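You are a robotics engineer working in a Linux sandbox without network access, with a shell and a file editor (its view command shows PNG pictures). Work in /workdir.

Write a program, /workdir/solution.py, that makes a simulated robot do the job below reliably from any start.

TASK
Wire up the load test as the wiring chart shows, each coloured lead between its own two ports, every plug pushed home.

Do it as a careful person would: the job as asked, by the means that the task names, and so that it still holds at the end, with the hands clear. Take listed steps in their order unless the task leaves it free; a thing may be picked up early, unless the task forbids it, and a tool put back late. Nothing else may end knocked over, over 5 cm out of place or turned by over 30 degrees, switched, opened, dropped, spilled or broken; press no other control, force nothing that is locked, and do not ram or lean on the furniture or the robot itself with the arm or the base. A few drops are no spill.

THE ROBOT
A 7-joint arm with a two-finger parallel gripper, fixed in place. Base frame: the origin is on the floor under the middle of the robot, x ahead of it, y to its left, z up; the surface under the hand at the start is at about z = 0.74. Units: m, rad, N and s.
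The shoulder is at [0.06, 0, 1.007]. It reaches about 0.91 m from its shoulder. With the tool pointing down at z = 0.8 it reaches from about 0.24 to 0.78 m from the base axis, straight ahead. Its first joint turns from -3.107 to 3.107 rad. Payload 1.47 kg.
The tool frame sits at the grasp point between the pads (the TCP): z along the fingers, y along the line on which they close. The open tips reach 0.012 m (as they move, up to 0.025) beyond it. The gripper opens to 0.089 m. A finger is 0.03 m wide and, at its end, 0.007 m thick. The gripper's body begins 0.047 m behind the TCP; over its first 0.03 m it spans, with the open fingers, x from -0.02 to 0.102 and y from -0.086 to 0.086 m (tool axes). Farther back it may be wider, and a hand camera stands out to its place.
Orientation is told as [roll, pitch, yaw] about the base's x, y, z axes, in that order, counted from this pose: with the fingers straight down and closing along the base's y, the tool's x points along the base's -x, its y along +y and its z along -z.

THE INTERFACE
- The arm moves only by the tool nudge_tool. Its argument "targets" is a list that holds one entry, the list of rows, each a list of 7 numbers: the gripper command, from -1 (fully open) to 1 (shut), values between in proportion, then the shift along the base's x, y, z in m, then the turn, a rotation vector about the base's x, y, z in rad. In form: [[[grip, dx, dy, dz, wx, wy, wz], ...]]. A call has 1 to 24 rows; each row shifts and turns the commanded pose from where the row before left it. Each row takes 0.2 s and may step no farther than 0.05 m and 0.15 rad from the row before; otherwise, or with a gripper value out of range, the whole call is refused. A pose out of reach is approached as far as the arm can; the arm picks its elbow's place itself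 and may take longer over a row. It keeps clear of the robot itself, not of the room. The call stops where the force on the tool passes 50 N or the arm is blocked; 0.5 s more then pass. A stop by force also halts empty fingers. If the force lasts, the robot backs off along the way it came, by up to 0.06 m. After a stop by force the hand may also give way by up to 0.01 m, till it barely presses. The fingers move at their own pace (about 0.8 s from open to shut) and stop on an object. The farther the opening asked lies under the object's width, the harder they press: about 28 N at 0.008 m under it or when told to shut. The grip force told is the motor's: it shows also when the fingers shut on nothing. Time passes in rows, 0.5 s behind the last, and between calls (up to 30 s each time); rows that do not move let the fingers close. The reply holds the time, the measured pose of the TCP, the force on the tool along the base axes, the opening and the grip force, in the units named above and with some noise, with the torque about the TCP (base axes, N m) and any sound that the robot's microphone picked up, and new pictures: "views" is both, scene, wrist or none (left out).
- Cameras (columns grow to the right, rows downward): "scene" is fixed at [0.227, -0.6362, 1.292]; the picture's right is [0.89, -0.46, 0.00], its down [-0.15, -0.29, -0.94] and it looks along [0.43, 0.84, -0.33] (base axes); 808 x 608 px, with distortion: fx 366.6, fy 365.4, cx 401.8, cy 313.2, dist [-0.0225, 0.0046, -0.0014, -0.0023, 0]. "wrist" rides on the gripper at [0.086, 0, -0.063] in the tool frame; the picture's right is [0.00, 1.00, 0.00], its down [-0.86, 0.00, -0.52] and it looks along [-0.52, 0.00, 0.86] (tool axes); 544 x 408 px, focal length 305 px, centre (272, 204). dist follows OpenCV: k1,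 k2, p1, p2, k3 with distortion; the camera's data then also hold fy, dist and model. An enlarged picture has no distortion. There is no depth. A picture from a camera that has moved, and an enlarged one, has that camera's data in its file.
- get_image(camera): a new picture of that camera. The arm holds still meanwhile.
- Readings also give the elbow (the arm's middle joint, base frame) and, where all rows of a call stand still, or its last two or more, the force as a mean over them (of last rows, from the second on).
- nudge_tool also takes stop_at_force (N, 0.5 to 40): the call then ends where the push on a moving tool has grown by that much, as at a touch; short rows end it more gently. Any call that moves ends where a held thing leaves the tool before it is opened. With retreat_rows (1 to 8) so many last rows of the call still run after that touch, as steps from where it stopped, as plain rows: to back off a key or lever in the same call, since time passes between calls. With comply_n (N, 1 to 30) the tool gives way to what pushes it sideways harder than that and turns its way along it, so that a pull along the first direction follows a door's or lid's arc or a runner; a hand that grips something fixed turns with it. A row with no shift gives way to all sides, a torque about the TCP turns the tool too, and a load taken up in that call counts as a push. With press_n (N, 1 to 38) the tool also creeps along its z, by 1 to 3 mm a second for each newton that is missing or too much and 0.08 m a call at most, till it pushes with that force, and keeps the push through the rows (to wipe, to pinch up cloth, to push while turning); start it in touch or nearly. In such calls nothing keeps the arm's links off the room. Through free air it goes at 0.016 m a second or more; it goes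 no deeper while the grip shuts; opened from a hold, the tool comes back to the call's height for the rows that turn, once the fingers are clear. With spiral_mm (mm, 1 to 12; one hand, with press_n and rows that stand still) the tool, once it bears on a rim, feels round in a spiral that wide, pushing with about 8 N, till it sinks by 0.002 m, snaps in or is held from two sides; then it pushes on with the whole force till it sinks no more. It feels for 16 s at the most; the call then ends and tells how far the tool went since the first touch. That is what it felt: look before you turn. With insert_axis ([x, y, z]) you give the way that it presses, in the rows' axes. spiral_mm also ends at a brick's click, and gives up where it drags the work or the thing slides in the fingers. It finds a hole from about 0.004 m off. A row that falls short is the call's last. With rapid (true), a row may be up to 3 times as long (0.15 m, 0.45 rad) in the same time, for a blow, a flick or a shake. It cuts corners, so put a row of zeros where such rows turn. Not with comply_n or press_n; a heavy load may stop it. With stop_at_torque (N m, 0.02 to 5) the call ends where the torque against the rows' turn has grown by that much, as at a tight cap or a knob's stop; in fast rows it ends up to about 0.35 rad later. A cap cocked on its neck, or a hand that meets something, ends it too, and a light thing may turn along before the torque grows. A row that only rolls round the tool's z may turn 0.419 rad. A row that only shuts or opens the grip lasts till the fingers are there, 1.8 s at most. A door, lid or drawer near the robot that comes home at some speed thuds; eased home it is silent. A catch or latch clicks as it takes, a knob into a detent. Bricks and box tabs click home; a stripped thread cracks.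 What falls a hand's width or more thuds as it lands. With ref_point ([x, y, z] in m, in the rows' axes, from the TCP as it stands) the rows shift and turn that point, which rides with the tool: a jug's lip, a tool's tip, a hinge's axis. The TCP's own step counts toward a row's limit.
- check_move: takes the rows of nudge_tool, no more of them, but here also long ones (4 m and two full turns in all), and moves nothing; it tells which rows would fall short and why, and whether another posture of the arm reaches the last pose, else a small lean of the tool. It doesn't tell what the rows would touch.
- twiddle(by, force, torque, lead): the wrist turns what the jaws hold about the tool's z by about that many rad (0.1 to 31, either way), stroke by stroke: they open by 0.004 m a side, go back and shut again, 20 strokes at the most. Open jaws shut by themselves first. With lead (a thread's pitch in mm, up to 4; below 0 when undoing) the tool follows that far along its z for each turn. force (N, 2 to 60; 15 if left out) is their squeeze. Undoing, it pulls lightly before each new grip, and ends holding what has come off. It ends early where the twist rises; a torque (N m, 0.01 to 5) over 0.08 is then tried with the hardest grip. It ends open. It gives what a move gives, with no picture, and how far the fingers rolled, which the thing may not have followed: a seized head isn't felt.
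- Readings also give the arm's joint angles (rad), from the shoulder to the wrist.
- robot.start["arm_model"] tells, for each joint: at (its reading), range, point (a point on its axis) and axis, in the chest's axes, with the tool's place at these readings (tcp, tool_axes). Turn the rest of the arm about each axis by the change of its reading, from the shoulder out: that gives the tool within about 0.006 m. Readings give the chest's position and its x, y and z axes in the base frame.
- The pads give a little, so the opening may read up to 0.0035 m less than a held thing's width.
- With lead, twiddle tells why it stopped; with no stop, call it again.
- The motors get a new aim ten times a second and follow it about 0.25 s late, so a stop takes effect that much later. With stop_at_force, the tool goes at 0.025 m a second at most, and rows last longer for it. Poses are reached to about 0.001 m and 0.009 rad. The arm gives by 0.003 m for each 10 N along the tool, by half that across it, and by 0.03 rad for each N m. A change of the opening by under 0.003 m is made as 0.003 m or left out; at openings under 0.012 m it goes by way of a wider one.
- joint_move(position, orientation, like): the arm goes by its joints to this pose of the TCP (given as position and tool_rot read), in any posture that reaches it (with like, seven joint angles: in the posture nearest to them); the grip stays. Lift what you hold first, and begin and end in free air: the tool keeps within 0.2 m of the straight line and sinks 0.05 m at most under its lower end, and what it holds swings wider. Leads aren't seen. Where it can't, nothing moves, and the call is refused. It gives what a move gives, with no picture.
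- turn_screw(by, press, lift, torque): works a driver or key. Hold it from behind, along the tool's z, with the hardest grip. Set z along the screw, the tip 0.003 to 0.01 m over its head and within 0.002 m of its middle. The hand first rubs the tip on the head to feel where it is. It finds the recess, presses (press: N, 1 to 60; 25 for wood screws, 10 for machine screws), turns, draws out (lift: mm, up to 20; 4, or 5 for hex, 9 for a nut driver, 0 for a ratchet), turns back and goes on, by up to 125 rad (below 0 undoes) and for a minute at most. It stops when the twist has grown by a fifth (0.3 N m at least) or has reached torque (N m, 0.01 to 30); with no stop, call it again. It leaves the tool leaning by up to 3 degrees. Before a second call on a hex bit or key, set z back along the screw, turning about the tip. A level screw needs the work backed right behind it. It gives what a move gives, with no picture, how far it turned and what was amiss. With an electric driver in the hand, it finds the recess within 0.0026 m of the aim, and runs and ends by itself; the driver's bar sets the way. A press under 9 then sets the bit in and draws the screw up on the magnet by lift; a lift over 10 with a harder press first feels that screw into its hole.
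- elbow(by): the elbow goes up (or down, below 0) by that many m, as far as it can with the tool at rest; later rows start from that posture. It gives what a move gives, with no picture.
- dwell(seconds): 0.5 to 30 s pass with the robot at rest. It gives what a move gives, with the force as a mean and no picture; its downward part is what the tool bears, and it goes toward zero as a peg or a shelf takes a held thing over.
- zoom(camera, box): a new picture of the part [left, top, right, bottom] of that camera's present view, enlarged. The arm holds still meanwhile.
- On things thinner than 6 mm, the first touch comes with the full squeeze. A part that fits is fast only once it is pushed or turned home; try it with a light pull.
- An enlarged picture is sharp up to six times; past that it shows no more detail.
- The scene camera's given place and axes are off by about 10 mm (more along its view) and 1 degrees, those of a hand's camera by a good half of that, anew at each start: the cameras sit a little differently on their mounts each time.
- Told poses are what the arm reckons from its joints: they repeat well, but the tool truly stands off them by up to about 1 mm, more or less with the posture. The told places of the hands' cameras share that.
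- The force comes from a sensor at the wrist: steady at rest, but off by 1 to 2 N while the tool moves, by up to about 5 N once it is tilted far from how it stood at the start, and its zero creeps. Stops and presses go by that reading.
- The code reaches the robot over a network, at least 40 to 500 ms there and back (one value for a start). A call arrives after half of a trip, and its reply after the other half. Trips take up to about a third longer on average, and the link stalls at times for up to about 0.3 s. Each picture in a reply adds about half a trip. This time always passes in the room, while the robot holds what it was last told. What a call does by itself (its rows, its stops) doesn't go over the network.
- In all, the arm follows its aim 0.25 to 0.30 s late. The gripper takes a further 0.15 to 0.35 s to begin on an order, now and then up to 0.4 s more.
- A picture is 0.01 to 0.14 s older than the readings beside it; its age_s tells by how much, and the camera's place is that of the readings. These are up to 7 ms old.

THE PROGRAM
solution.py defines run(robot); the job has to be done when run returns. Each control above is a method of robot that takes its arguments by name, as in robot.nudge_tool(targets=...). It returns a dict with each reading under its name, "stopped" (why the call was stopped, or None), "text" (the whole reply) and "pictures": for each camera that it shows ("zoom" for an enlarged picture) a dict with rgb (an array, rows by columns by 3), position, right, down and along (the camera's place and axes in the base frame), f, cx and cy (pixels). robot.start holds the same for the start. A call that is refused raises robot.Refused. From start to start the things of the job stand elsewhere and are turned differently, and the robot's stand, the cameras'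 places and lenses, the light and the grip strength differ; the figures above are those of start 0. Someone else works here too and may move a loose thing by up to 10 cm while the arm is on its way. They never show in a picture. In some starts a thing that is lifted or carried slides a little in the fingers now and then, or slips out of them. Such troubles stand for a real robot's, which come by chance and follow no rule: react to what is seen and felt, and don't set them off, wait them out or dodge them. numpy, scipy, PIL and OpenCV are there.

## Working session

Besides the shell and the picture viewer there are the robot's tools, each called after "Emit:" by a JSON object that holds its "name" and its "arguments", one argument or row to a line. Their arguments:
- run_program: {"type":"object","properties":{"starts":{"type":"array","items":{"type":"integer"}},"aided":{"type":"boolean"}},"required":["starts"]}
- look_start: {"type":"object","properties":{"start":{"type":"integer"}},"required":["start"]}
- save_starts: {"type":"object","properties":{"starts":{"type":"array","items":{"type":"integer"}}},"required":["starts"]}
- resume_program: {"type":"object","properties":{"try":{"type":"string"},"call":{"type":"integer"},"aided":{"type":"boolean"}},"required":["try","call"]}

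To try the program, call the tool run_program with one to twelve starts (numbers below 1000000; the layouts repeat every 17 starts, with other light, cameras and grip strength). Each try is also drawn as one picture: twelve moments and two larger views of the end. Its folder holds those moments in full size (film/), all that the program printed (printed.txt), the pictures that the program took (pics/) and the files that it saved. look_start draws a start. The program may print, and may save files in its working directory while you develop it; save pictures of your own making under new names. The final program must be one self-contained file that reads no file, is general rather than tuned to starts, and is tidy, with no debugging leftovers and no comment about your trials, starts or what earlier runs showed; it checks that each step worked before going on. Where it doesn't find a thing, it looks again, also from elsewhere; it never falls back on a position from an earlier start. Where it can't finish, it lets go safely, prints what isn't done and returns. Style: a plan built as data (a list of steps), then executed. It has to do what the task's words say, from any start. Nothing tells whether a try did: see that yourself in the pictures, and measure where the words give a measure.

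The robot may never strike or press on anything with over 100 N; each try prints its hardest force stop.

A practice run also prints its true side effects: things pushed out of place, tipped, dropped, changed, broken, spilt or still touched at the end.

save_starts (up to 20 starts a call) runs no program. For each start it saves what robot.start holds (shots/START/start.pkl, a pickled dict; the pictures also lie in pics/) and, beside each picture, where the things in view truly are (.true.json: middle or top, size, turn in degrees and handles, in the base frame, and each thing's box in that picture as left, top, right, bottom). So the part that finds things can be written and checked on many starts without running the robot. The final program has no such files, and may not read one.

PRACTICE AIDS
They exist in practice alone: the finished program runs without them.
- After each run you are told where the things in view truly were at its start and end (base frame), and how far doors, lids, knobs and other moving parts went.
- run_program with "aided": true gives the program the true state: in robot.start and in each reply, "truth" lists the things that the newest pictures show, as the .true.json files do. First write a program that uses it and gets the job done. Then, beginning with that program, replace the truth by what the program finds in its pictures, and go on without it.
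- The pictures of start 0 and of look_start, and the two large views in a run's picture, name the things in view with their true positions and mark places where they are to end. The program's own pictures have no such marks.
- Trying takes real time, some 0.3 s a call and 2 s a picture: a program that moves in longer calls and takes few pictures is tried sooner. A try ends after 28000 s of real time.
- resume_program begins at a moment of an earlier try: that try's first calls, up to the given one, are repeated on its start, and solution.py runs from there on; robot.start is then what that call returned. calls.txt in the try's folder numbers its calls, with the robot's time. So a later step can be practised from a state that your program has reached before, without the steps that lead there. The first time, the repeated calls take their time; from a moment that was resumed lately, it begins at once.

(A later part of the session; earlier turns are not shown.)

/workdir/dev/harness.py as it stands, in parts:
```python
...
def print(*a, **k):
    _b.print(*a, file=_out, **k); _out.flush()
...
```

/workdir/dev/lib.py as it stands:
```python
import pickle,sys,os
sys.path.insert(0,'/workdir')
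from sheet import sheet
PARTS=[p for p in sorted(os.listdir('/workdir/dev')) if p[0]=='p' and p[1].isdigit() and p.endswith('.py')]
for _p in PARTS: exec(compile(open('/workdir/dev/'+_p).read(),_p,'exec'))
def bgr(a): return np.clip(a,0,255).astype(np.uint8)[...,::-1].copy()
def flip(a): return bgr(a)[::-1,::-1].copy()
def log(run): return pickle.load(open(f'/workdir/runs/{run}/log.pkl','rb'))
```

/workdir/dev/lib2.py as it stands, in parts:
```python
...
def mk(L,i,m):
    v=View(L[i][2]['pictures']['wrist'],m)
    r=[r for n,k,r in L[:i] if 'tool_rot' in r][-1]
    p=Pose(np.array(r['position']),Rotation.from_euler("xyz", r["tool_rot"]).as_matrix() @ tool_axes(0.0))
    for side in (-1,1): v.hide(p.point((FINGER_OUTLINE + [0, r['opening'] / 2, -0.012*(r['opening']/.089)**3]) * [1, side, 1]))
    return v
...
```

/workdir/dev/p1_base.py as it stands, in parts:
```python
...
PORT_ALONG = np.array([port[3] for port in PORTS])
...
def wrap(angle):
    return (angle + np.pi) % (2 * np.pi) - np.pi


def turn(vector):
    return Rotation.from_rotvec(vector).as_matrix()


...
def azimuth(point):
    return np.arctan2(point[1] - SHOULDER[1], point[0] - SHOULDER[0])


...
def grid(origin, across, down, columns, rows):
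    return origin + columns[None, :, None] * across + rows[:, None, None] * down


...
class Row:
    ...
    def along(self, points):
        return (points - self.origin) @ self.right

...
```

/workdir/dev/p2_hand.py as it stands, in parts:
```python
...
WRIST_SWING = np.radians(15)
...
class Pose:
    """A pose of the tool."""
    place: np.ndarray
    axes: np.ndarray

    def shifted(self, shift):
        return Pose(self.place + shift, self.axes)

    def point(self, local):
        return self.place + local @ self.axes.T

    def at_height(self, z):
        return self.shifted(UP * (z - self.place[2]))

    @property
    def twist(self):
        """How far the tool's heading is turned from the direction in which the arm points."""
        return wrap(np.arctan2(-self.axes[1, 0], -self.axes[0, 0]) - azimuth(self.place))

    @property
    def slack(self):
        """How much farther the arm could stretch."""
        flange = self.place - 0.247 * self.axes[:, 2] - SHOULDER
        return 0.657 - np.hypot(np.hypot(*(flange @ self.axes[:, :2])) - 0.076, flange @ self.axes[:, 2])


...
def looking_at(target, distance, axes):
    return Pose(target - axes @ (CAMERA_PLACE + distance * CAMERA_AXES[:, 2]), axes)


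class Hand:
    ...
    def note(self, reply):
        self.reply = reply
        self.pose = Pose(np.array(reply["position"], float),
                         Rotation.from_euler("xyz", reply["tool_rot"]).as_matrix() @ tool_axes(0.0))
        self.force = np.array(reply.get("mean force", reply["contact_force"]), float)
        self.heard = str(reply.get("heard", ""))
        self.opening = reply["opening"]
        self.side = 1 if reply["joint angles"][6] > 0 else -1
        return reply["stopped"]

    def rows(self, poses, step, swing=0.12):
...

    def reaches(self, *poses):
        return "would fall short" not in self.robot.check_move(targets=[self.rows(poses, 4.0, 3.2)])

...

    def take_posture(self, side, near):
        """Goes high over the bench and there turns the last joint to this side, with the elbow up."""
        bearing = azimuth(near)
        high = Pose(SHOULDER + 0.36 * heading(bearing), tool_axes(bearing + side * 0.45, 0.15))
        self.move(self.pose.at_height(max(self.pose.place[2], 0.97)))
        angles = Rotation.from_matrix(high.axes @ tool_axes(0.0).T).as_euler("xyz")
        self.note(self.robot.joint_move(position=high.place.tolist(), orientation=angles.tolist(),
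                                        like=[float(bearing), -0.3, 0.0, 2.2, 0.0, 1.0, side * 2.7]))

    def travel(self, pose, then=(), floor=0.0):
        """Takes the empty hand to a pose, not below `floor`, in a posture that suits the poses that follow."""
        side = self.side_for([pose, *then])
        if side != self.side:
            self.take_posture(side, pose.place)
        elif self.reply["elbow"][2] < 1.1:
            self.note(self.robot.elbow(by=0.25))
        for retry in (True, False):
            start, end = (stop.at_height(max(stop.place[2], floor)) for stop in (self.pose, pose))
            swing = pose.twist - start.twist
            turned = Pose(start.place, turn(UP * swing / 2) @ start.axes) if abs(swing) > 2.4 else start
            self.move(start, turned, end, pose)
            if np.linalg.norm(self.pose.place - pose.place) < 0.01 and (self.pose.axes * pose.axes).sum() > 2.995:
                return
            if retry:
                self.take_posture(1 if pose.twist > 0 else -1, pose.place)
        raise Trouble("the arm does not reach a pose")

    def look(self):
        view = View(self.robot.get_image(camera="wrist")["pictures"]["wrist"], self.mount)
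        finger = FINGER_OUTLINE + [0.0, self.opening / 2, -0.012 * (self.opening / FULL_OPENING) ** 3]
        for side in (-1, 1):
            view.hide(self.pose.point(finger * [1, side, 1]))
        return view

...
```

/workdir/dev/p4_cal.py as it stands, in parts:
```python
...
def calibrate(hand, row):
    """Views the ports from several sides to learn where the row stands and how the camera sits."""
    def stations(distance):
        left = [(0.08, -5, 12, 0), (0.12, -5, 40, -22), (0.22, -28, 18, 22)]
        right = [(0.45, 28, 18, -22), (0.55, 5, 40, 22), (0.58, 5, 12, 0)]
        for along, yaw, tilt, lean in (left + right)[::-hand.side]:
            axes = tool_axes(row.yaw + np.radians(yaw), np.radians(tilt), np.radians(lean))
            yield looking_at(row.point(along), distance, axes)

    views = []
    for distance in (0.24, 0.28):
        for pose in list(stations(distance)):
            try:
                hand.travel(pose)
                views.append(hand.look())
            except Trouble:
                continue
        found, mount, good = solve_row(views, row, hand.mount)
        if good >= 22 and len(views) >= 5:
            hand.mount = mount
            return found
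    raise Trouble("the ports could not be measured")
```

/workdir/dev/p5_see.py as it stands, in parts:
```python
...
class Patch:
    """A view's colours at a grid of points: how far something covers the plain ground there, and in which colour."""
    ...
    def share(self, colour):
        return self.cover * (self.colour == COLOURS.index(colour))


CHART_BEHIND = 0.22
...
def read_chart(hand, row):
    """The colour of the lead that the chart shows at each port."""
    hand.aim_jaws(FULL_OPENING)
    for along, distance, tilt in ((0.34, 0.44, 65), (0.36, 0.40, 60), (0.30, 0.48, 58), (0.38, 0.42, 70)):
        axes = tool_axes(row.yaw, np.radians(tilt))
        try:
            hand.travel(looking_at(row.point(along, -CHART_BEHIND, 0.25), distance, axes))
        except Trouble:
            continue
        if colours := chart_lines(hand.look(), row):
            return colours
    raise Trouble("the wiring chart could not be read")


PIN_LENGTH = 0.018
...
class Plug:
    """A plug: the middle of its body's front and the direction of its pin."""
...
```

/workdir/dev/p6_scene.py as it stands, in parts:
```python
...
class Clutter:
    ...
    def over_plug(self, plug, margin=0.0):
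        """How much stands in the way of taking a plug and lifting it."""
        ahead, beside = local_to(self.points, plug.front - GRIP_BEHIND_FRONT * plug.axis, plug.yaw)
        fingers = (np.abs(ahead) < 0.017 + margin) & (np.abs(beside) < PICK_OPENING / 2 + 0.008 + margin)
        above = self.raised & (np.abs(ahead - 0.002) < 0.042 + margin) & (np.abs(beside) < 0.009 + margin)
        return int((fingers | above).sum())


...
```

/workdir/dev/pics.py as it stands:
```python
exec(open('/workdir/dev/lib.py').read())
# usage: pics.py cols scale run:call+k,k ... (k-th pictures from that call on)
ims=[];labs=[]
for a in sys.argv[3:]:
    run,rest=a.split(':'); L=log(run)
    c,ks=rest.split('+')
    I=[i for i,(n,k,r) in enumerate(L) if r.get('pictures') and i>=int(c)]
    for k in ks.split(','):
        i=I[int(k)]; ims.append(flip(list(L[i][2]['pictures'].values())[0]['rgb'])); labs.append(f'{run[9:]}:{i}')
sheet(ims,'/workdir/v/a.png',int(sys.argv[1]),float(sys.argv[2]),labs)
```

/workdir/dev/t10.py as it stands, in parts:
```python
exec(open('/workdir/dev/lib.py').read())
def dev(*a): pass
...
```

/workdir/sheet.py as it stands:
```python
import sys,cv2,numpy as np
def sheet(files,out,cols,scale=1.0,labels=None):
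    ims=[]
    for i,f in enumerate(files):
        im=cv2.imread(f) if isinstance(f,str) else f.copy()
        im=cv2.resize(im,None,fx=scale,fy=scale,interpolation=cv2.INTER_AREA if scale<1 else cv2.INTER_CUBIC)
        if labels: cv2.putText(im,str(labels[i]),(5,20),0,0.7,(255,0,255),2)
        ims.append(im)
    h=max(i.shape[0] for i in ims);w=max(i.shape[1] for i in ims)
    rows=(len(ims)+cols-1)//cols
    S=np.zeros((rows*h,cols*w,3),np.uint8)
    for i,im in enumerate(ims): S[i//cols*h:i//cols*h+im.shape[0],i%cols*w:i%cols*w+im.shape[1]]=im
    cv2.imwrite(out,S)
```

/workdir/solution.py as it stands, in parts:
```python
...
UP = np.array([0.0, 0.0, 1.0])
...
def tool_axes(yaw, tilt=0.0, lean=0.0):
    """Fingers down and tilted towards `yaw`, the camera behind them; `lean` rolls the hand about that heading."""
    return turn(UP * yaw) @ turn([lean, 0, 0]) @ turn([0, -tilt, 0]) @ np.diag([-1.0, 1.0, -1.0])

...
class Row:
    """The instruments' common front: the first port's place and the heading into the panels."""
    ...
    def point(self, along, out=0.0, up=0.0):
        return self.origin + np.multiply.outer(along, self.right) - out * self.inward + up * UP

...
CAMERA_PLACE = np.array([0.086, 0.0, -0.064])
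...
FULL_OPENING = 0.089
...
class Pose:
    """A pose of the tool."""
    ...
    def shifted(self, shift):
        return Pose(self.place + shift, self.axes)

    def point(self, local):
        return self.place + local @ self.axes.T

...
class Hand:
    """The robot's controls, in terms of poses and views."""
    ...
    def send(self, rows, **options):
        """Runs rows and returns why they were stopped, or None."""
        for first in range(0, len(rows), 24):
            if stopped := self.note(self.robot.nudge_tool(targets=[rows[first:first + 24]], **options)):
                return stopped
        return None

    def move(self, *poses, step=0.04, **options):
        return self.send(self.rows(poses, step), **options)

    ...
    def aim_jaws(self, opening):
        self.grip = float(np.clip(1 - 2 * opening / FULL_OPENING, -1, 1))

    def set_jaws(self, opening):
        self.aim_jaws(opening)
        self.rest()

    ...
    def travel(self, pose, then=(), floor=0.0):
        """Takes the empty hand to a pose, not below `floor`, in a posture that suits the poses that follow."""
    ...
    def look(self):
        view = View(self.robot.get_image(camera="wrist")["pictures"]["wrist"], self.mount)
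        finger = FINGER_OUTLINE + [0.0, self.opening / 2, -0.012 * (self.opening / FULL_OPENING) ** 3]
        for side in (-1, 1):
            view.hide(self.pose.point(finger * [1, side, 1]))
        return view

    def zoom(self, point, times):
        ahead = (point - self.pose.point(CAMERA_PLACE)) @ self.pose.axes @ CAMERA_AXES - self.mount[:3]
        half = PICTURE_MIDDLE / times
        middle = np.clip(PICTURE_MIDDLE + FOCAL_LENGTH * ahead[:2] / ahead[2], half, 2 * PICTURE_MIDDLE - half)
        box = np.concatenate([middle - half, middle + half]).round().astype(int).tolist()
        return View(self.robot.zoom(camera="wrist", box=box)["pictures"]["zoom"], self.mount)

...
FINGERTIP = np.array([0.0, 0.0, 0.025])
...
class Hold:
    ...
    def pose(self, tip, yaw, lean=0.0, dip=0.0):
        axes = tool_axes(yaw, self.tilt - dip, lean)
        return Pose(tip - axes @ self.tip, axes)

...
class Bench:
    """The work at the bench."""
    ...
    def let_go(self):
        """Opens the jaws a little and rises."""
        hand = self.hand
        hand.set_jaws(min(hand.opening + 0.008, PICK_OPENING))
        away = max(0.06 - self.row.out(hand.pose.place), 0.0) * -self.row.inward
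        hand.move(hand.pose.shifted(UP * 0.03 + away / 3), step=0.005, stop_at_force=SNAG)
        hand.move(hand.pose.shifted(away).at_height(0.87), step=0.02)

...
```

```bash
cd /workdir; sed -n 195,212p runs/009_start16/calls.txt | cut -c1-150; grep -A12 "\[193\]" runs/009_start16/out.txt | cut -c1-170; grep -n "INSTRUMENT_TOP" dev/p*.py | head -2; python - <<'E'
import json,glob
t=json.load(open(sorted(glob.glob('/workdir/shots/*/pics/*scene*.true.json'))[0]))
for x in (t if isinstance(t,list) else t.get('things',t)): print(str(x)[:230])
E
```

```text
195 325.5 s nudge_tool
196 327.6 s nudge_tool
197 328.9 s nudge_tool
198 332.1 s nudge_tool
199 332.3 s get_image
200 334.7 s nudge_tool
201 334.8 s get_image
202 336.7 s nudge_tool
203 336.8 s get_image
204 338.8 s nudge_tool
205 338.9 s get_image
206 341.5 s nudge_tool
207 341.7 s get_image
208 343.5 s nudge_tool
209 343.7 s get_image
210 356.5 s joint_move
211 358.4 s nudge_tool
212 358.5 s get_image
   [193] t=323.2 nudge [ 3.5 -0.3  1. ]  -> [0.5798, 0.2199, 0.807] [0.002, -0.115, -0.002] F[-14.3, -0.6, 1.6] o0.0124 g27.6 q7=-2.651 ez=1.247  mean force: [-14.3, -0.6
>> push d 17.7 r 0.2 u -0.3  F 13.7 r 0.5 u 2.0 lead 7.5 snap
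   [194] t=324.3 nudge [-6.8  0.6 -2.4]  -> [0.5795, 0.22, 0.8066] [0.004, -0.127, -0.007] F[-2.9, -0.3, -1.5] o0.0124 g27.9 q7=-2.641 ez=1.248 
>> pushed True 17.7 F [-2.9, -0.3, -1.5]
   [195] t=325.5 nudge [0. 0. 0.]  -> [0.5806, 0.2205, 0.808] [0.0, -0.134, -0.007] F[-0.6, -0.2, -0.6] o0.0205 g0.0 q7=-2.632 ez=1.248  mean force: [-1.45, -0.32, -0.74]
   [196] t=327.6 nudge [-12.  -0.  30.] {'stop_at_force': 7.0} -> [0.5691, 0.2197, 0.8375] [0.0, -0.134, -0.007] F[-0.4, -0.3, -0.6] o0.0205 g0.1 q7=-2.628 ez=1.262 
   [197] t=328.9 nudge [-35.9  -0.   32.5]  -> [0.5324, 0.2197, 0.8699] [0.0, -0.134, -0.005] F[-0.3, -0.5, -0.2] o0.0205 g0.0 q7=-2.602 ez=1.2829 
   [198] t=332.1 nudge [-49.  230.6 124.2]  -> [0.4839, 0.4495, 0.9944] [0.002, 0.108, 0.002] F[0.3, -0.1, 0.2] o0.0883 g0.0 q7=-2.313 ez=1.217 
   [199] get_image  
   [200] t=334.7 nudge [ -70.4 -139.2   -0.3]  -> [0.4135, 0.3116, 0.9932] [0.0, 0.105, 0.0] F[0.3, 0.2, 0.4] o0.0883 g0.0 q7=-2.464 ez=1.2968 
   [201] get_image  
   [202] t=336.7 nudge [  80.1 -161.3    0.9]  -> [0.4934, 0.1502, 0.9946] [0.004, 0.106, 0.0] F[0.4, 0.4, 0.1] o0.0883 g0.0 q7=-2.838 ez=1.299 
   [203] get_image  
dev/p7_job.py:4:INSTRUMENT_TOP = 0.89
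dev/p7_job.py:34:        return pose.slack > 0.012 and bool(np.all((self.row.out(corners) > 0.004) | (corners[:, 2] > INSTRUMENT_TOP)))
{'name': 'red lead', 'centre': [0.355, 0.283, 0.742], 'corners': [[0.441, 0.36, 0.746], [0.383, 0.395, 0.746], [0.293, 0.215, 0.742], [0.337, 0.2, 0.742]], 'top_z': 0.746, 'box': [266, 372, 312, 414]}
{'name': 'red plug', 'centre': [0.398, 0.419, 0.746], 'size': [0.012, 0.012, 0.059], 'yaw': -31.0, 'tilt': 90, 'foot_top_z': [0.74, 0.752], 'box': [289, 364, 297, 373]}
{'name': 'red plug', 'centre': [0.456, 0.383, 0.746], 'size': [0.012, 0.012, 0.059], 'yaw': -31.0, 'tilt': 90, 'foot_top_z': [0.74, 0.752], 'box': [311, 365, 317, 374]}
{'name': 'yellow lead', 'centre': [0.223, 0.435, 0.742], 'corners': [[0.291, 0.529, 0.746], [0.137, 0.405, 0.742], [0.166, 0.366, 0.742], [0.332, 0.474, 0.746]], 'top_z': 0.746, 'box': [200, 361, 269, 397]}
{'name': 'yellow plug', 'centre': [0.313, 0.545, 0.746], 'size': [0.012, 0.012, 0.059], 'yaw': -53.0, 'tilt': 90, 'foot_top_z': [0.74, 0.752], 'box': [253, 354, 266, 362]}
{'name': 'yellow plug', 'centre': [0.354, 0.491, 0.746], 'size': [0.012, 0.012, 0.059], 'yaw': -53.0, 'tilt': 90, 'foot_top_z': [0.74, 0.752], 'box': [268, 358, 282, 367]}
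{'name': 'black lead', 'centre': [0.501, 0.144, 0.742], 'corners': [[0.568, 0.238, 0.746], [0.417, 0.113, 0.742], [0.45, 0.073, 0.742], [0.61, 0.184, 0.746]], 'top_z': 0.746, 'box': [326, 382, 386, 427]}
{'name': 'black plug', 'centre': [0.59, 0.255, 0.746], 'size': [0.012, 0.012, 0.059], 'yaw': -52.0, 'tilt': 90, 'foot_top_z': [0.74, 0.752], 'box': [363, 373, 375, 383]}
{'name': 'black plug', 'centre': [0.631, 0.201, 0.746], 'size': [0.012, 0.012, 0.059], 'yaw': -52.0, 'tilt': 90, 'foot_top_z': [0.74, 0.752], 'box': [384, 378, 394, 388]}
{'name': 'green lead', 'centre': [0.404, 0.202, 0.742], 'corners': [[0.467, 0.299, 0.746], [0.321, 0.168, 0.742], [0.355, 0.13, 0.742], [0.511, 0.247, 0.746]], 'top_z': 0.746, 'box': [283, 380, 346, 425]}
{'name': 'green plug', 'centre': [0.488, 0.317, 0.746], 'size': [0.012, 0.012, 0.059], 'yaw': -50.0, 'tilt': 90, 'foot_top_z': [0.74, 0.752], 'box': [325, 372, 336, 381]}
{'name': 'green plug', 'centre': [0.532, 0.264, 0.746], 'size': [0.012, 0.012, 0.059], 'yaw': -50.0, 'tilt': 90, 'foot_top_z': [0.74, 0.752], 'box': [344, 376, 356, 386]}
{'name': 'orange lead', 'centre': [0.688, -0.087, 0.742], 'corners': [[0.779, -0.015, 0.746], [0.723, 0.024, 0.746], [0.616, -0.142, 0.742], [0.657, -0.171, 0.742]], 'top_z': 0.746, 'box': [447, 404, 481, 463]}
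{'name': 'orange plug', 'centre': [0.739, 0.047, 0.746], 'size': [0.012, 0.012, 0.059], 'yaw': -35.0, 'tilt': 90, 'foot_top_z': [0.74, 0.752], 'box': [447, 393, 452, 405]}
{'name': 'orange plug', 'centre': [0.795, 0.008, 0.746], 'size': [0.012, 0.012, 0.059], 'yaw': -35.0, 'tilt': 90, 'foot_top_z': [0.74, 0.752], 'box': [471, 394, 477, 407]}
{'name': 'blue lead', 'centre': [0.584, 0.017, 0.742], 'corners': [[0.675, 0.089, 0.746], [0.619, 0.127, 0.746], [0.515, -0.043, 0.742], [0.553, -0.068, 0.742]], 'top_z': 0.746, 'box': [386, 395, 422, 450]}
```

```bash
cd /workdir; cp solution.py dev/solution_009.py; cat > dev/x1.py <<'E'
def run(robot):
    hand = Hand(robot)
    hand.mount = np.array([-1.5, -3.3, -12.0, 7.4, -11.2, 2.6]) / 1000
    row = Row(np.array([0.604625100412445, 0.4103590157307418, 0.7867298928028872]), 0.0004318601987825361)
    bench = Bench(hand, row)
    def shots():
        hand.aim_jaws(FULL_OPENING)
        for out, up, tilt in ((0.06, 0.22, -10), (0.10, 0.2, -6), (0.03, 0.24, -20)):
            axes = tool_axes(row.yaw, np.radians(tilt))
            hand.travel(Pose(row.point(0.19, out, up + 0.02) - axes @ CAMERA_PLACE, axes), floor=0.93)
            hand.look()
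            hand.zoom(row.point(0.19, 0.02), 3)
    shots()
    for port, by in ((3, 0.004), (2, 0.003)):
        axes = tool_axes(row.yaw, np.radians(8))
        grasp = Pose(bench.port(port, 0.021, -0.0045) - axes @ FINGERTIP, axes)
        hand.aim_jaws(0.02)
        hand.travel(grasp.shifted(UP * 0.04 - 0.015 * row.inward), floor=0.88)
        hand.move(grasp, step=0.004, stop_at_force=7)
        hand.set_jaws(0.0)
        start = hand.pose.place
        aim = start.copy()
        for k in range(20):
            hand.send([[hand.grip, *(-0.001 * row.inward), 0, 0, 0]] + [[hand.grip] + [0.0] * 6] * 2)
            aim = aim - 0.001 * row.inward
            if row.out(hand.pose.place) - row.out(start) > by:
                break
        hand.send([[hand.grip, *((hand.pose.place - aim) * 0.45), 0, 0, 0]] * 2)
        bench.let_go()
    shots()
E
cd dev; (for f in p[0-7]_*.py x1.py harness.py; do cat $f; echo; echo; done; echo "def dev(*a): pass") > ../solution.py; python -m py_compile ../solution.py
```

```text
(no output)
```

Emit:
{"name": "resume_program", "arguments": {
  "try": "009_start16",
  "call": 197
}}

```text
start 16: the program ran to its end; ended at 387 s after 50 calls; force stops 0; side effects: none; picture: runs/010_start16/film.png
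truly, at the start (base frame, m): red lead middle [0.343, 0.3, 0.742]; red plug middle [0.484, 0.313, 0.746], turned -99.0 degrees; red plug middle [0.474, 0.246, 0.746], turned -99.0 degrees; yellow lead middle [0.324, 0.427, 0.742]; yellow plug middle [0.464, 0.451, 0.746], turned -94.0 degrees; yellow plug middle [0.46, 0.383, 0.746], turned -94.0 degrees; black lead middle [0.395, 0.032, 0.742]; black plug middle [0.537, 0.032, 0.746], turned -104.0 degrees; black plug middle [0.521, -0.034, 0.746], turned -104.0 degrees; green lead middle [0.348, 0.124, 0.742]; green plug middle [0.489, 0.146, 0.746], turned -95.0 degrees; green plug middle [0.483, 0.078, 0.746], turned -95.0 degrees; orange lead middle [0.325, -0.234, 0.742]; orange plug middle [0.453, -0.171, 0.746], turned -78.0 degrees; orange plug middle [0.468, -0.238, 0.746], turned -78.0 degrees; blue lead middle [0.399, -0.152, 0.743]
truly, at the end (base frame, m): red lead middle [0.413, 0.273, 0.753]; red plug middle [0.486, 0.315, 0.746], turned -109.0 degrees; red plug middle [0.589, 0.265, 0.786], turned -90.0 degrees; yellow lead middle [0.324, 0.427, 0.742]; yellow plug middle [0.464, 0.451, 0.746], turned -94.0 degrees; yellow plug middle [0.46, 0.383, 0.746], turned -94.0 degrees; black lead middle [0.435, 0.127, 0.752]; black plug middle [0.585, 0.22, 0.785], turned -90.0 degrees; black plug middle [0.519, -0.039, 0.746], turned -129.0 degrees; green lead middle [0.414, 0.158, 0.751]; green plug middle [0.592, 0.175, 0.786], turned -90.0 degrees; green plug middle [0.483, 0.076, 0.746], turned -90.0 degrees; orange lead middle [0.325, -0.234, 0.742]; orange plug middle [0.453, -0.171, 0.746], turned -78.0 degrees; orange plug middle [0.468, -0.238, 0.746], turned -78.0 degrees; blue lead middle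 [0.436, -0.125, 0.752]
```

```bash
cd /workdir; cut -c1-150 runs/010_start16/out.txt | sed -n 12,45p; python dev/pics.py 4 0.8 010_start16:0+1,2,4,6,7,8,10,12
```

```text
   [12] t=340.4 nudge [0. 0. 0.]  -> [0.5799, 0.2199, 0.8064] [0.002, -0.14, 0.005] F[-0.8, -0.7, -0.2] o0.0124 g28.3 q7=-2.648 ez=1.2477  mean force:
   [13] t=341.6 nudge [-1. -0.  0.]  -> [0.5799, 0.2199, 0.8063] [0.002, -0.142, 0.003] F[1.7, -1.3, -0.3] o0.0124 g28.4 q7=-2.646 ez=1.2489  mean for
   [14] t=342.9 nudge [-1. -0.  0.]  -> [0.5798, 0.2198, 0.8062] [0.002, -0.143, 0.004] F[5.0, -0.3, -0.4] o0.0124 g27.6 q7=-2.646 ez=1.2489  mean for
   [15] t=344.2 nudge [-1. -0.  0.]  -> [0.5798, 0.2198, 0.8062] [0.002, -0.143, 0.005] F[5.2, -0.1, -0.4] o0.0124 g27.7 q7=-2.646 ez=1.2489  mean for
   [16] t=345.4 nudge [-1. -0.  0.]  -> [0.5798, 0.2197, 0.8062] [0.003, -0.145, 0.005] F[9.3, 1.1, -0.3] o0.0124 g27.6 q7=-2.648 ez=1.2488  mean forc
   [17] t=346.7 nudge [-1. -0.  0.]  -> [0.5797, 0.2197, 0.8062] [0.003, -0.145, 0.005] F[11.0, 1.4, -0.3] o0.0124 g27.8 q7=-2.646 ez=1.2488  mean for
   [18] t=348.0 nudge [-1. -0.  0.]  -> [0.5796, 0.2196, 0.8064] [0.003, -0.147, 0.003] F[12.8, 1.1, -0.6] o0.0124 g28.5 q7=-2.644 ez=1.2488  mean for
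   [19] t=349.3 nudge [-1. -0.  0.]  -> [0.5776, 0.2196, 0.8062] [0.003, -0.147, 0.005] F[12.5, 1.3, -0.6] o0.0124 g28.5 q7=-2.642 ez=1.2501  mean for
   [20] t=350.5 nudge [-1. -0.  0.]  -> [0.5776, 0.2196, 0.8062] [0.003, -0.147, 0.003] F[12.6, 1.3, -0.6] o0.0124 g27.5 q7=-2.642 ez=1.2501  mean for
   [21] t=351.8 nudge [-1. -0.  0.]  -> [0.572, 0.22, 0.8065] [0.002, -0.14, 0.004] F[3.9, -0.6, -0.8] o0.0124 g28.0 q7=-2.637 ez=1.252  mean force: [
   [22] t=352.9 nudge [1.  0.1 0.1]  -> [0.572, 0.22, 0.8064] [0.002, -0.141, 0.005] F[0.6, -1.1, -0.6] o0.0124 g27.9 q7=-2.637 ez=1.252 
   [23] t=354.7 nudge [0. 0. 0.]  -> [0.572, 0.2199, 0.8064] [0.002, -0.141, 0.005] F[-0.2, -0.3, -0.7] o0.0205 g0.1 q7=-2.637 ez=1.252  mean force: [
   [24] t=356.7 nudge [-9.1 -0.  30. ] {'stop_at_force': 7.0} -> [0.5626, 0.2204, 0.8372] [0.002, -0.14, 0.005] F[-0.2, -0.1, -0.6] o0.0205 g0.2 q7=-2
   [25] t=358.0 nudge [-27.3  -0.   32.8]  -> [0.5349, 0.2199, 0.8692] [0.002, -0.141, 0.005] F[-0.3, -0.2, -0.6] o0.0205 g0.1 q7=-2.616 ez=1.282 
   [26] t=359.6 nudge [ 30.3  45.4 -22.2]  -> [0.5659, 0.2652, 0.8474] [0.002, -0.14, -0.003] F[-0.3, -0.2, -0.8] o0.0205 g0.1 q7=-2.559 ez=1.2569 
   [27] t=362.5 nudge [ 14.3   0.1 -40.4] {'stop_at_force': 7} -> [0.5808, 0.2654, 0.8059] [0.002, -0.14, 0.005] F[0.0, -0.4, -0.2] o0.0205 g0.1 q7=-2
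   [28] t=364.0 nudge [0. 0. 0.]  -> [0.5803, 0.2649, 0.8066] [0.0, -0.14, 0.005] F[-0.9, -1.0, -0.2] o0.0124 g28.1 q7=-2.567 ez=1.2379  mean force: [
   [29] t=365.2 nudge [-1. -0.  0.]  -> [0.5803, 0.2649, 0.8066] [0.0, -0.141, 0.005] F[1.9, -1.4, -0.2] o0.0124 g27.5 q7=-2.564 ez=1.2391  mean force
   [30] t=366.5 nudge [-1. -0.  0.]  -> [0.5803, 0.2649, 0.8065] [0.0, -0.141, 0.003] F[3.6, -1.5, -0.1] o0.0124 g27.7 q7=-2.562 ez=1.239  mean force:
   [31] t=367.8 nudge [-1. -0.  0.]  -> [0.5802, 0.2648, 0.8065] [0.002, -0.145, 0.003] F[6.3, -0.4, 0.0] o0.0124 g28.1 q7=-2.562 ez=1.2391  mean forc
   [32] t=369.0 nudge [-1. -0.  0.]  -> [0.5802, 0.2648, 0.8064] [0.002, -0.145, 0.003] F[8.2, -0.6, -0.4] o0.0124 g28.1 q7=-2.56 ez=1.2391  mean forc
   [33] t=370.3 nudge [-1. -0.  0.]  -> [0.5801, 0.2647, 0.8064] [0.003, -0.147, 0.005] F[9.8, 0.6, -0.2] o0.0124 g28.0 q7=-2.564 ez=1.239  mean force
   [34] t=371.6 nudge [-1. -0.  0.]  -> [0.5801, 0.2647, 0.8064] [0.003, -0.148, 0.003] F[11.7, 0.5, -0.1] o0.0124 g28.0 q7=-2.562 ez=1.2399  mean for
   [35] t=372.9 nudge [-1. -0.  0.]  -> [0.5791, 0.2645, 0.8064] [0.005, -0.148, 0.005] F[12.7, 1.5, -0.2] o0.0124 g28.1 q7=-2.562 ez=1.2399  mean for
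   [36] t=374.1 nudge [-1. -0.  0.]  -> [0.5779, 0.2647, 0.8064] [0.005, -0.148, 0.005] F[12.7, 1.2, -0.3] o0.0124 g27.1 q7=-2.56 ez=1.2409  mean forc
   [37] t=375.4 nudge [-1. -0.  0.]  -> [0.5769, 0.2648, 0.8062] [0.005, -0.148, 0.005] F[13.0, 1.3, -0.2] o0.0124 g27.8 q7=-2.56 ez=1.241  mean force
   [38] t=376.5 nudge [ 5.  -0.1 -0.4]  -> [0.577, 0.2649, 0.8064] [0.002, -0.141, 0.005] F[2.4, -1.6, -0.1] o0.0124 g27.8 q7=-2.559 ez=1.24 
   [39] t=377.7 nudge [0. 0. 0.]  -> [0.576, 0.2653, 0.8066] [0.002, -0.141, 0.005] F[-0.2, -0.1, -0.5] o0.0205 g0.0 q7=-2.557 ez=1.2411  mean force: 
   [40] t=379.8 nudge [-10.4  -0.   30. ] {'stop_at_force': 7.0} -> [0.5657, 0.2656, 0.8366] [0.002, -0.141, 0.005] F[-0.5, -0.3, -0.4] o0.0205 g0.2 q
   [41] t=381.1 nudge [-31.3  -0.   33.4]  -> [0.5343, 0.2651, 0.8695] [0.002, -0.143, 0.005] F[-0.6, 0.0, -0.4] o0.0205 g0.0 q7=-2.525 ez=1.2751 
   [42] t=382.9 nudge [ 84.  -44.7  79.3]  -> [0.6183, 0.2209, 0.9489] [-0.003, 0.173, -0.002] F[0.5, 0.3, 0.4] o0.0888 g0.1 q7=-2.78 ez=1.2129 
   [43] get_image  
   [44] zoom [183, 80, 364, 216] 
   [45] t=384.4 nudge [-34.8  -0.6 -14.8]  -> [0.5829, 0.22, 0.9344] [0.003, 0.112, 0.004] F[0.1, 0.6, 0.0] o0.0888 g0.1 q7=-2.777 ez=1.2498 Traceback (most recent call last):
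  File "/workdir/dev/pics.py", line 9, in <module>
    i=I[int(k)]; ims.append(flip(list(L[i][2]['pictures'].values())[0]['rgb'])); labs.append(f'{run[9:]}:{i}')
      ~^^^^^^^^
IndexError: list index out of range
```

View /workdir/v/a.png

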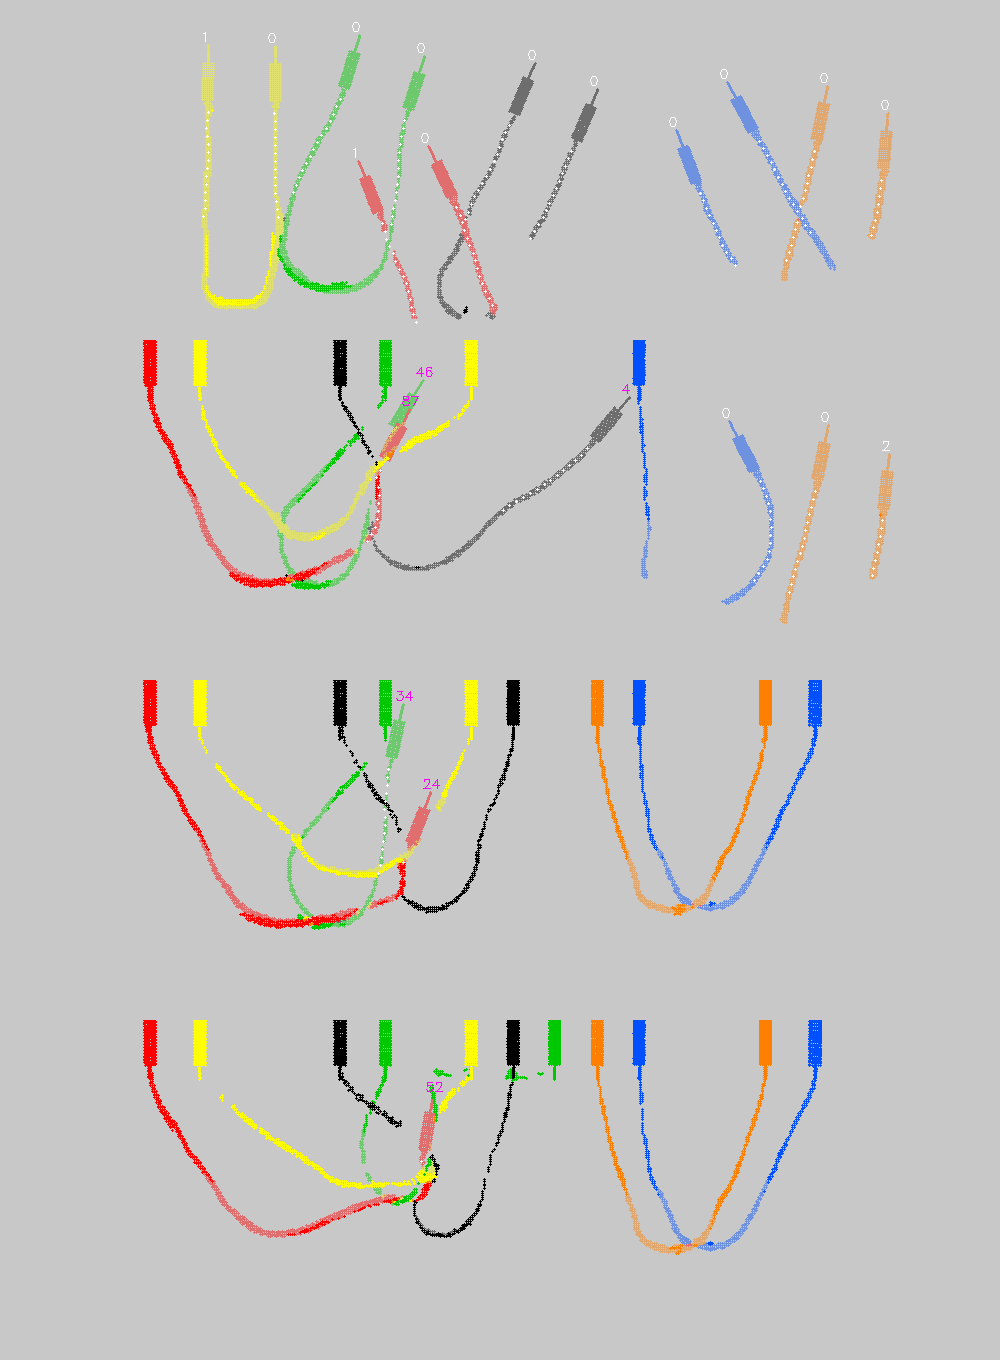

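```bash
cd /workdir; python dev/pics.py 4 0.8 010_start16:1+0,1,3,5,6,7,9,11
```

```text
(no output)
```

View /workdir/v/a.png

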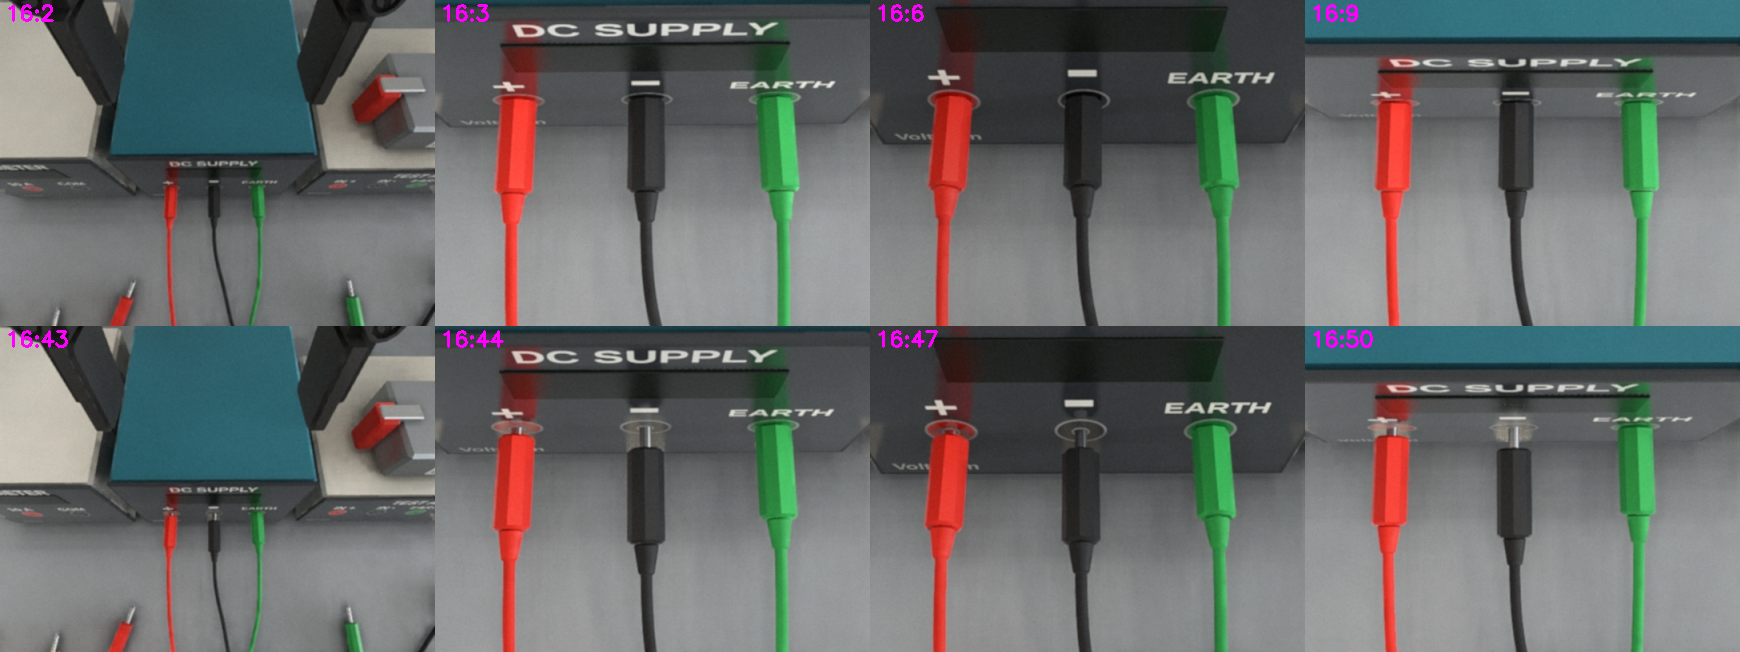

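```bash
cd /workdir; cat > dev/t12.py <<'E'
exec(open('/workdir/dev/lib.py').read())
for s in (0,3,5,14,16,9):
    L=log(f'009_start{s}'); E=pickle.load(open(f'runs/009_start{s}/events.pkl','rb'))
    o=[]
    for t,i,_ in E:
        if t=='port':
            r=[r for n,k,r in L[:i] if 'joint angles' in r][-1]; q=r['joint angles']
            o.append('%.1f/%.1f/%.1f/%.2f'%(q[0]-azimuth(r['position']),q[1],q[2],r['elbow'][2]))
    print(s,*o[:14])
    print('  short:',[(i,r['text'].split('out of reach')[1].split('(',1)[1][8:75].split('\n')[0].replace('short by','')) for i,(n,k,r) in enumerate(L) if 'out of reach' in r.get('text','')][:9])
E
python dev/t12.py
```

```text
0 0.9/0.7/-1.0/1.21 0.0/0.5/-0.0/1.25 -0.1/0.9/0.1/1.16 0.5/1.1/-0.8/1.11 0.7/0.8/-0.9/1.18 0.9/0.7/-1.0/1.21 -0.7/0.6/0.8/1.22 -0.8/0.8/1.0/1.18 0.3/0.4/-0.3/1.25 0.8/0.8/-0.9/1.19 0.8/0.7/-0.9/1.21 0.7/0.8/-0.9/1.19Traceback (most recent call last):
  File "/workdir/dev/t12.py", line 10, in <module>
    print('  short:',[(i,r['text'].split('out of reach')[1].split('(',1)[1][8:75].split('\n')[0].replace('short by','')) for i,(n,k,r) in enumerate(L) if 'out of reach' in r.get('text','')][:9])
                         ~~~~~~~~~~~~~~~~~~~~~~~~~~~~~~~~~~~~~~~~~~~~~~~^^^
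IndexError: list index out of range
```

```bash
cd /workdir; sed -i "s/r\['text'\].split('out of reach')\[1\].split('(',1)\[1\]\[8:75\].split('\\\\n')\[0\].replace('short by','')/n[:3],r['text'].split('out of reach')[1].split('\\\\n')[0][35:].split(': ')[-1][-62:]/" dev/t12.py; python dev/t12.py
```

```text
0 0.9/0.7/-1.0/1.21 0.0/0.5/-0.0/1.25 -0.1/0.9/0.1/1.16 0.5/1.1/-0.8/1.11 0.7/0.8/-0.9/1.18 0.9/0.7/-1.0/1.21 -0.7/0.6/0.8/1.22 -0.8/0.8/1.0/1.18 0.3/0.4/-0.3/1.25 0.8/0.8/-0.9/1.19 0.8/0.7/-0.9/1.21 0.7/0.8/-0.9/1.19
  short: [(567, 'elb', ' row 1'), (592, 'elb', ' row 1'), (617, 'elb', ' row 1'), (642, 'elb', ' row 1'), (691, 'elb', ' row 1'), (716, 'elb', ' row 1'), (741, 'elb', ' row 1')]
3 -0.1/0.4/0.1/1.25 0.1/0.7/-0.1/1.19 -0.6/1.2/1.1/1.10 -0.9/1.2/1.3/1.10 -1.0/1.3/1.5/1.08 -1.0/1.4/1.5/1.06 -1.1/1.0/1.3/1.15 -1.0/0.9/1.2/1.18 -0.9/0.8/1.0/1.20 -0.1/0.6/0.1/1.22 -0.2/0.5/0.2/1.23 0.0/0.4/-0.0/1.26
  short: [(30, 'nud', "rm would meet the robot's body; short by 0.035 m and 0.07 rad)"), (75, 'nud', "m would meet the robot's body; short by 0.029 m and 0.052 rad)"), (283, 'elb', ' row 1'), (461, 'nud', "rm would meet the robot's body; short by 0.033 m and 0.07 rad)"), (488, 'nud', "m would meet the robot's body; short by 0.032 m and 0.052 rad)"), (515, 'nud', "m would meet the robot's body; short by 0.032 m and 0.052 rad)"), (561, 'nud', "rm would meet the robot's body; short by 0.032 m and 0.07 rad)"), (608, 'nud', "m would meet the robot's body; short by 0.029 m and 0.052 rad)")]
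5 0.3/0.4/-0.3/1.25 0.5/0.4/-0.5/1.26 0.2/0.4/-0.3/1.25 -2.1/-0.8/2.0/1.20 2.1/-0.8/-2.0/1.20 0.0/0.2/-0.0/1.28 -1.3/0.9/1.3/1.19 0.1/0.2/-0.1/1.28 2.0/-0.5/-2.0/1.25 0.4/0.3/-0.4/1.27 2.4/-0.9/-2.1/1.17 0.6/0.8/-0.7/1.18
  short: [(30, 'nud', 'ts end (1 is at the shoulder); short by 0.028 m and 0.017 rad)'), (237, 'nud', 'ts end (1 is at the shoulder); short by 0.013 m and 0.017 rad)'), (273, 'nud', ' its end (1 is at the shoulder); short by 0.005 m and 0.0 rad)'), (318, 'nud', ' its end (1 is at the shoulder); short by 0.004 m and 0.0 rad)'), (478, 'nud', ' its end (1 is at the shoulder); short by 0.004 m and 0.0 rad)'), (558, 'nud', 'ts end (1 is at the shoulder); short by 0.024 m and 0.052 rad)'), (585, 'nud', 'ts end (1 is at the shoulder); short by 0.023 m and 0.035 rad)'), (586, 'nud', ' its end (1 is at the shoulder); short by 0.007 m and 0.0 rad)'), (612, 'nud', 'its end (1 is at the shoulder); short by 0.02 m and 0.035 rad)')]
14 -0.2/0.4/0.2/1.26 2.2/-0.7/-2.1/1.22 2.2/-0.8/-2.0/1.19 2.0/-0.9/-1.9/1.17 0.1/0.4/-0.1/1.26 0.7/0.7/-0.9/1.20 0.8/0.7/-0.9/1.21 0.7/0.9/-1.0/1.16 1.0/0.9/-1.2/1.17 0.6/1.1/-0.9/1.10
  short: [(4, 'elb', ' row 1'), (7, 'elb', ' row 1'), (503, 'elb', ' row 1'), (576, 'elb', ' row 1'), (601, 'elb', ' row 1'), (626, 'elb', ' row 1'), (627, 'nud', 'the arm is stretched; short by 0.018 m and 0.0 rad)'), (628, 'nud', 'the arm is stretched; short by 0.021 m and 0.0 rad)'), (654, 'elb', ' row 1')]
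16 0.2/0.4/-0.2/1.25 0.6/0.4/-0.6/1.26 -0.1/0.2/0.1/1.28 -0.0/0.4/0.1/1.26 -0.1/0.4/0.1/1.26 -0.5/0.3/0.5/1.28 -1.0/0.5/1.0/1.26 0.1/0.4/-0.1/1.25 -2.1/-0.5/2.1/1.26 0.3/0.3/-0.2/1.28 0.5/0.8/-0.6/1.19 2.4/-0.9/-2.1/1.17
  short: [(528, 'nud', 'ts end (1 is at the shoulder); short by 0.013 m and 0.017 rad)'), (529, 'nud', ' its end (1 is at the shoulder); short by 0.029 m and 0.0 rad)'), (555, 'nud', 'ts end (1 is at the shoulder); short by 0.021 m and 0.035 rad)'), (556, 'nud', ' its end (1 is at the shoulder); short by 0.021 m and 0.0 rad)'), (602, 'nud', 'ts end (1 is at the shoulder); short by 0.023 m and 0.052 rad)'), (603, 'nud', ' its end (1 is at the shoulder); short by 0.003 m and 0.0 rad)')]
9 -0.3/1.0/0.5/1.14 0.3/0.4/-0.3/1.25 -0.0/0.9/-0.0/1.15 0.0/0.5/-0.0/1.24 -0.1/0.6/0.2/1.22 -0.1/0.7/0.1/1.21 2.0/-1.1/-1.6/1.13 2.0/-1.2/-1.6/1.10 2.0/-1.2/-1.6/1.10 2.0/-1.2/-1.6/1.11 2.0/-1.4/-1.6/1.06 2.0/-1.2/-1.6/1.11 2.0/-1.4/-1.5/1.07 2.0/-1.2/-1.6/1.11
  short: [(121, 'nud', "rm would meet the robot's body; short by 0.01 m and 0.017 rad)"), (172, 'nud', 'ts end (1 is at the shoulder); short by 0.037 m and 0.017 rad)'), (218, 'nud', 'ts end (1 is at the shoulder); short by 0.027 m and 0.017 rad)'), (264, 'nud', ' its end (1 is at the shoulder); short by 0.016 m and 0.0 rad)'), (321, 'nud', 'ts end (1 is at the shoulder); short by 0.003 m and 0.035 rad)'), (323, 'nud', 'ts end (1 is at the shoulder); short by 0.004 m and 0.017 rad)'), (326, 'nud', 'ts end (1 is at the shoulder); short by 0.004 m and 0.017 rad)'), (360, 'nud', 'ts end (1 is at the shoulder); short by 0.005 m and 0.017 rad)'), (362, 'nud', 'ts end (1 is at the shoulder); short by 0.005 m and 0.017 rad)')]
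```

```bash
cd /workdir; cp -r dev dev_009; python - <<'E'
import re
def sub(f,a,b):
    s=open(f).read(); assert s.count(a)==1,(f,a,s.count(a)); open(f,'w').write(s.replace(a,b))
f='dev/p2_hand.py'
sub(f,'''    @property
    def twist(self):''','''    def near(self, other, distance):
        return np.linalg.norm(self.place - other.place) < distance and (self.axes * other.axes).sum() > 2.995

    @property
    def twist(self):''')
sub(f,'''        self.side = 1 if reply["joint angles"][6] > 0 else -1
''','''        self.side = 1 if reply["joint angles"][6] > 0 else -1
        self.flipped = abs(wrap(reply["joint angles"][0] - azimuth(self.pose.place))) > np.pi / 2
''')
s=open(f).read()
a=s.index('    def reaches(self'); b=s.index('    def take_posture')
s=s[:a]+'''    def reaches(self, poses):
        return "would fall short" not in self.robot.check_move(targets=[self.rows(poses, 4.0, 3.2)])["text"]

'''+s[b:]
a=s.index('    def travel(self'); b=s.index('    def look(self')
s=s[:a]+'''    def go(self, pose, floor):
        start, end = (stop.at_height(max(stop.place[2], floor)) for stop in (self.pose, pose))
        swing = pose.twist - start.twist
        turned = Pose(start.place, turn(UP * swing / 2) @ start.axes) if abs(swing) > 2.4 else start
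        self.move(start, turned, end, pose)
        return self.pose.near(pose, 0.01)

    def travel(self, pose, then=(), floor=0.0):
        """Takes the empty hand to a pose, not below `floor`; tells if it is there and can go on to `then`."""
        excess = {side: max(-side * stop.twist for stop in (pose, *then)) for side in (-1, 1)}
        best = min(excess, key=excess.get)
        if (self.side == best or excess[self.side] < WRIST_SWING) and not (then and self.flipped):
            if self.reply["elbow"][2] < 1.08:
                self.note(self.robot.elbow(by=0.25))
            if self.go(pose, floor) and (not then or not self.flipped and self.reaches(then)):
                return True
        self.take_posture(best, pose.place)
        return self.go(pose, floor) and (not then or self.reaches(then))

'''+s[b:]
open(f,'w').write(s)

sub('dev/p4_cal.py','''            try:
                hand.travel(pose)
                views.append(hand.look())
            except Trouble:
                continue
''','''            if hand.travel(pose):
                views.append(hand.look())
''')
sub('dev/p5_see.py','''        try:
            hand.travel(looking_at(row.point(along, -CHART_BEHIND, 0.25), distance, axes))
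        except Trouble:
            continue
''','''        hand.travel(looking_at(row.point(along, -CHART_BEHIND, 0.25), distance, axes))
''')
s=open('dev/p5_see.py').read()
s+='''

def standing_out(view, row, port, colour):
    """How far a port's plug stands out from home, seen from above: infinite if it is gone, None if it is hidden."""
    cell = 0.0005
    mouth = row.point(PORT_ALONG[port])
    patch = Patch(view, grid(mouth, row.right, -row.inward, np.arange(-0.04, 0.04, cell), np.arange(0.02, 0.09, cell)), cell)
    zone = (np.abs(row.along(patch.points) - PORT_ALONG[port]) < 0.009) & (row.out(patch.points) < 0.06)
    zone &= row.out(patch.points) > 0.024
    if patch.valid[zone].mean() < 0.9:
        return None
    points, own = patch.points[zone], patch.share(colour)[zone]

    def misfit(shift):
        plug = Plug(colour, mouth + np.array(shift) @ [-row.inward, row.right], row.inward)
        outline = plug.outline(patch.eye, points, cell)
        return ((outline - own) ** 2).sum() / outline.sum()

    best = min(itertools.product(np.arange(-0.003, PIN_LENGTH, cell), np.arange(-4, 5) * cell), key=misfit)
    return best[0] if misfit(best) < 0.6 else np.inf
'''
open('dev/p5_see.py','w').write(s)

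sub('dev/p6_scene.py','''        above = self.raised & (np.abs(ahead - 0.002) < 0.042 + margin) & (np.abs(beside) < 0.009 + margin)
        return int((fingers | above).sum())''','''        above = self.raised & (np.abs(ahead - 0.002) < 0.042 + margin) & (np.abs(beside) < 0.009 + margin)
        return np.maximum(fingers, above * np.where(np.abs(ahead - 0.004) < 0.021 + margin, 1.0, 0.2)).sum()''')
E
cat > dev/t13.py <<'E'
exec(open('/workdir/dev/lib2.py').read())
L=log('010_start16'); m=np.array([-1.5, -3.3, -12.0, 7.4, -11.2, 2.6]) / 1000
row = Row(np.array([0.604625100412445, 0.4103590157307418, 0.7867298928028872]), 0.0004318601987825361)
C=('red', 'yellow', 'red', 'black', 'green', 'yellow', 'black', 'green', 'orange', 'blue', 'orange', 'blue')
for i,(n,k,r) in enumerate(L):
    if n=='get_image':
        v=mk(L,i,m); t=time.time(); print(i,[None if (g:=standing_out(v,row,p,C[p])) is None else round(g*1e3,1) for p in range(8)],round(time.time()-t,1))
E
python dev/t13.py; python - <<'E'
import pickle,glob
for f in sorted(glob.glob('/workdir/runs/*/log.pkl')):
    L=pickle.load(open(f,'rb')); c=[r for n,k,r in L if n=='check_move']
    if c:
        print(f,len(c)); 
        for t in list({r['text'][:40]:r['text'] for r in c}.values())[:3]: print(t[:400])
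        print(c[0].keys()); break
E
```

```text
2 [inf, inf, np.float64(-3.0), np.float64(-2.5), np.float64(-3.0), inf, inf, None] 0.5
5 [inf, inf, np.float64(-2.5), np.float64(-3.0), np.float64(-3.0), inf, inf, None] 0.5
8 [inf, inf, np.float64(-2.5), np.float64(-2.0), np.float64(-3.0), inf, inf, inf] 0.5
43 [inf, inf, np.float64(0.0), np.float64(5.5), np.float64(-3.0), inf, inf, None] 0.5
46 [inf, inf, np.float64(0.0), np.float64(6.0), np.float64(-3.0), inf, inf, None] 0.5
49 [inf, inf, np.float64(0.0), np.float64(5.5), np.float64(-3.0), inf, inf, inf] 0.5Traceback (most recent call last):
  File "<stdin>", line 3, in <module>
ValueError: not enough values to unpack (expected 3, got 2)
```

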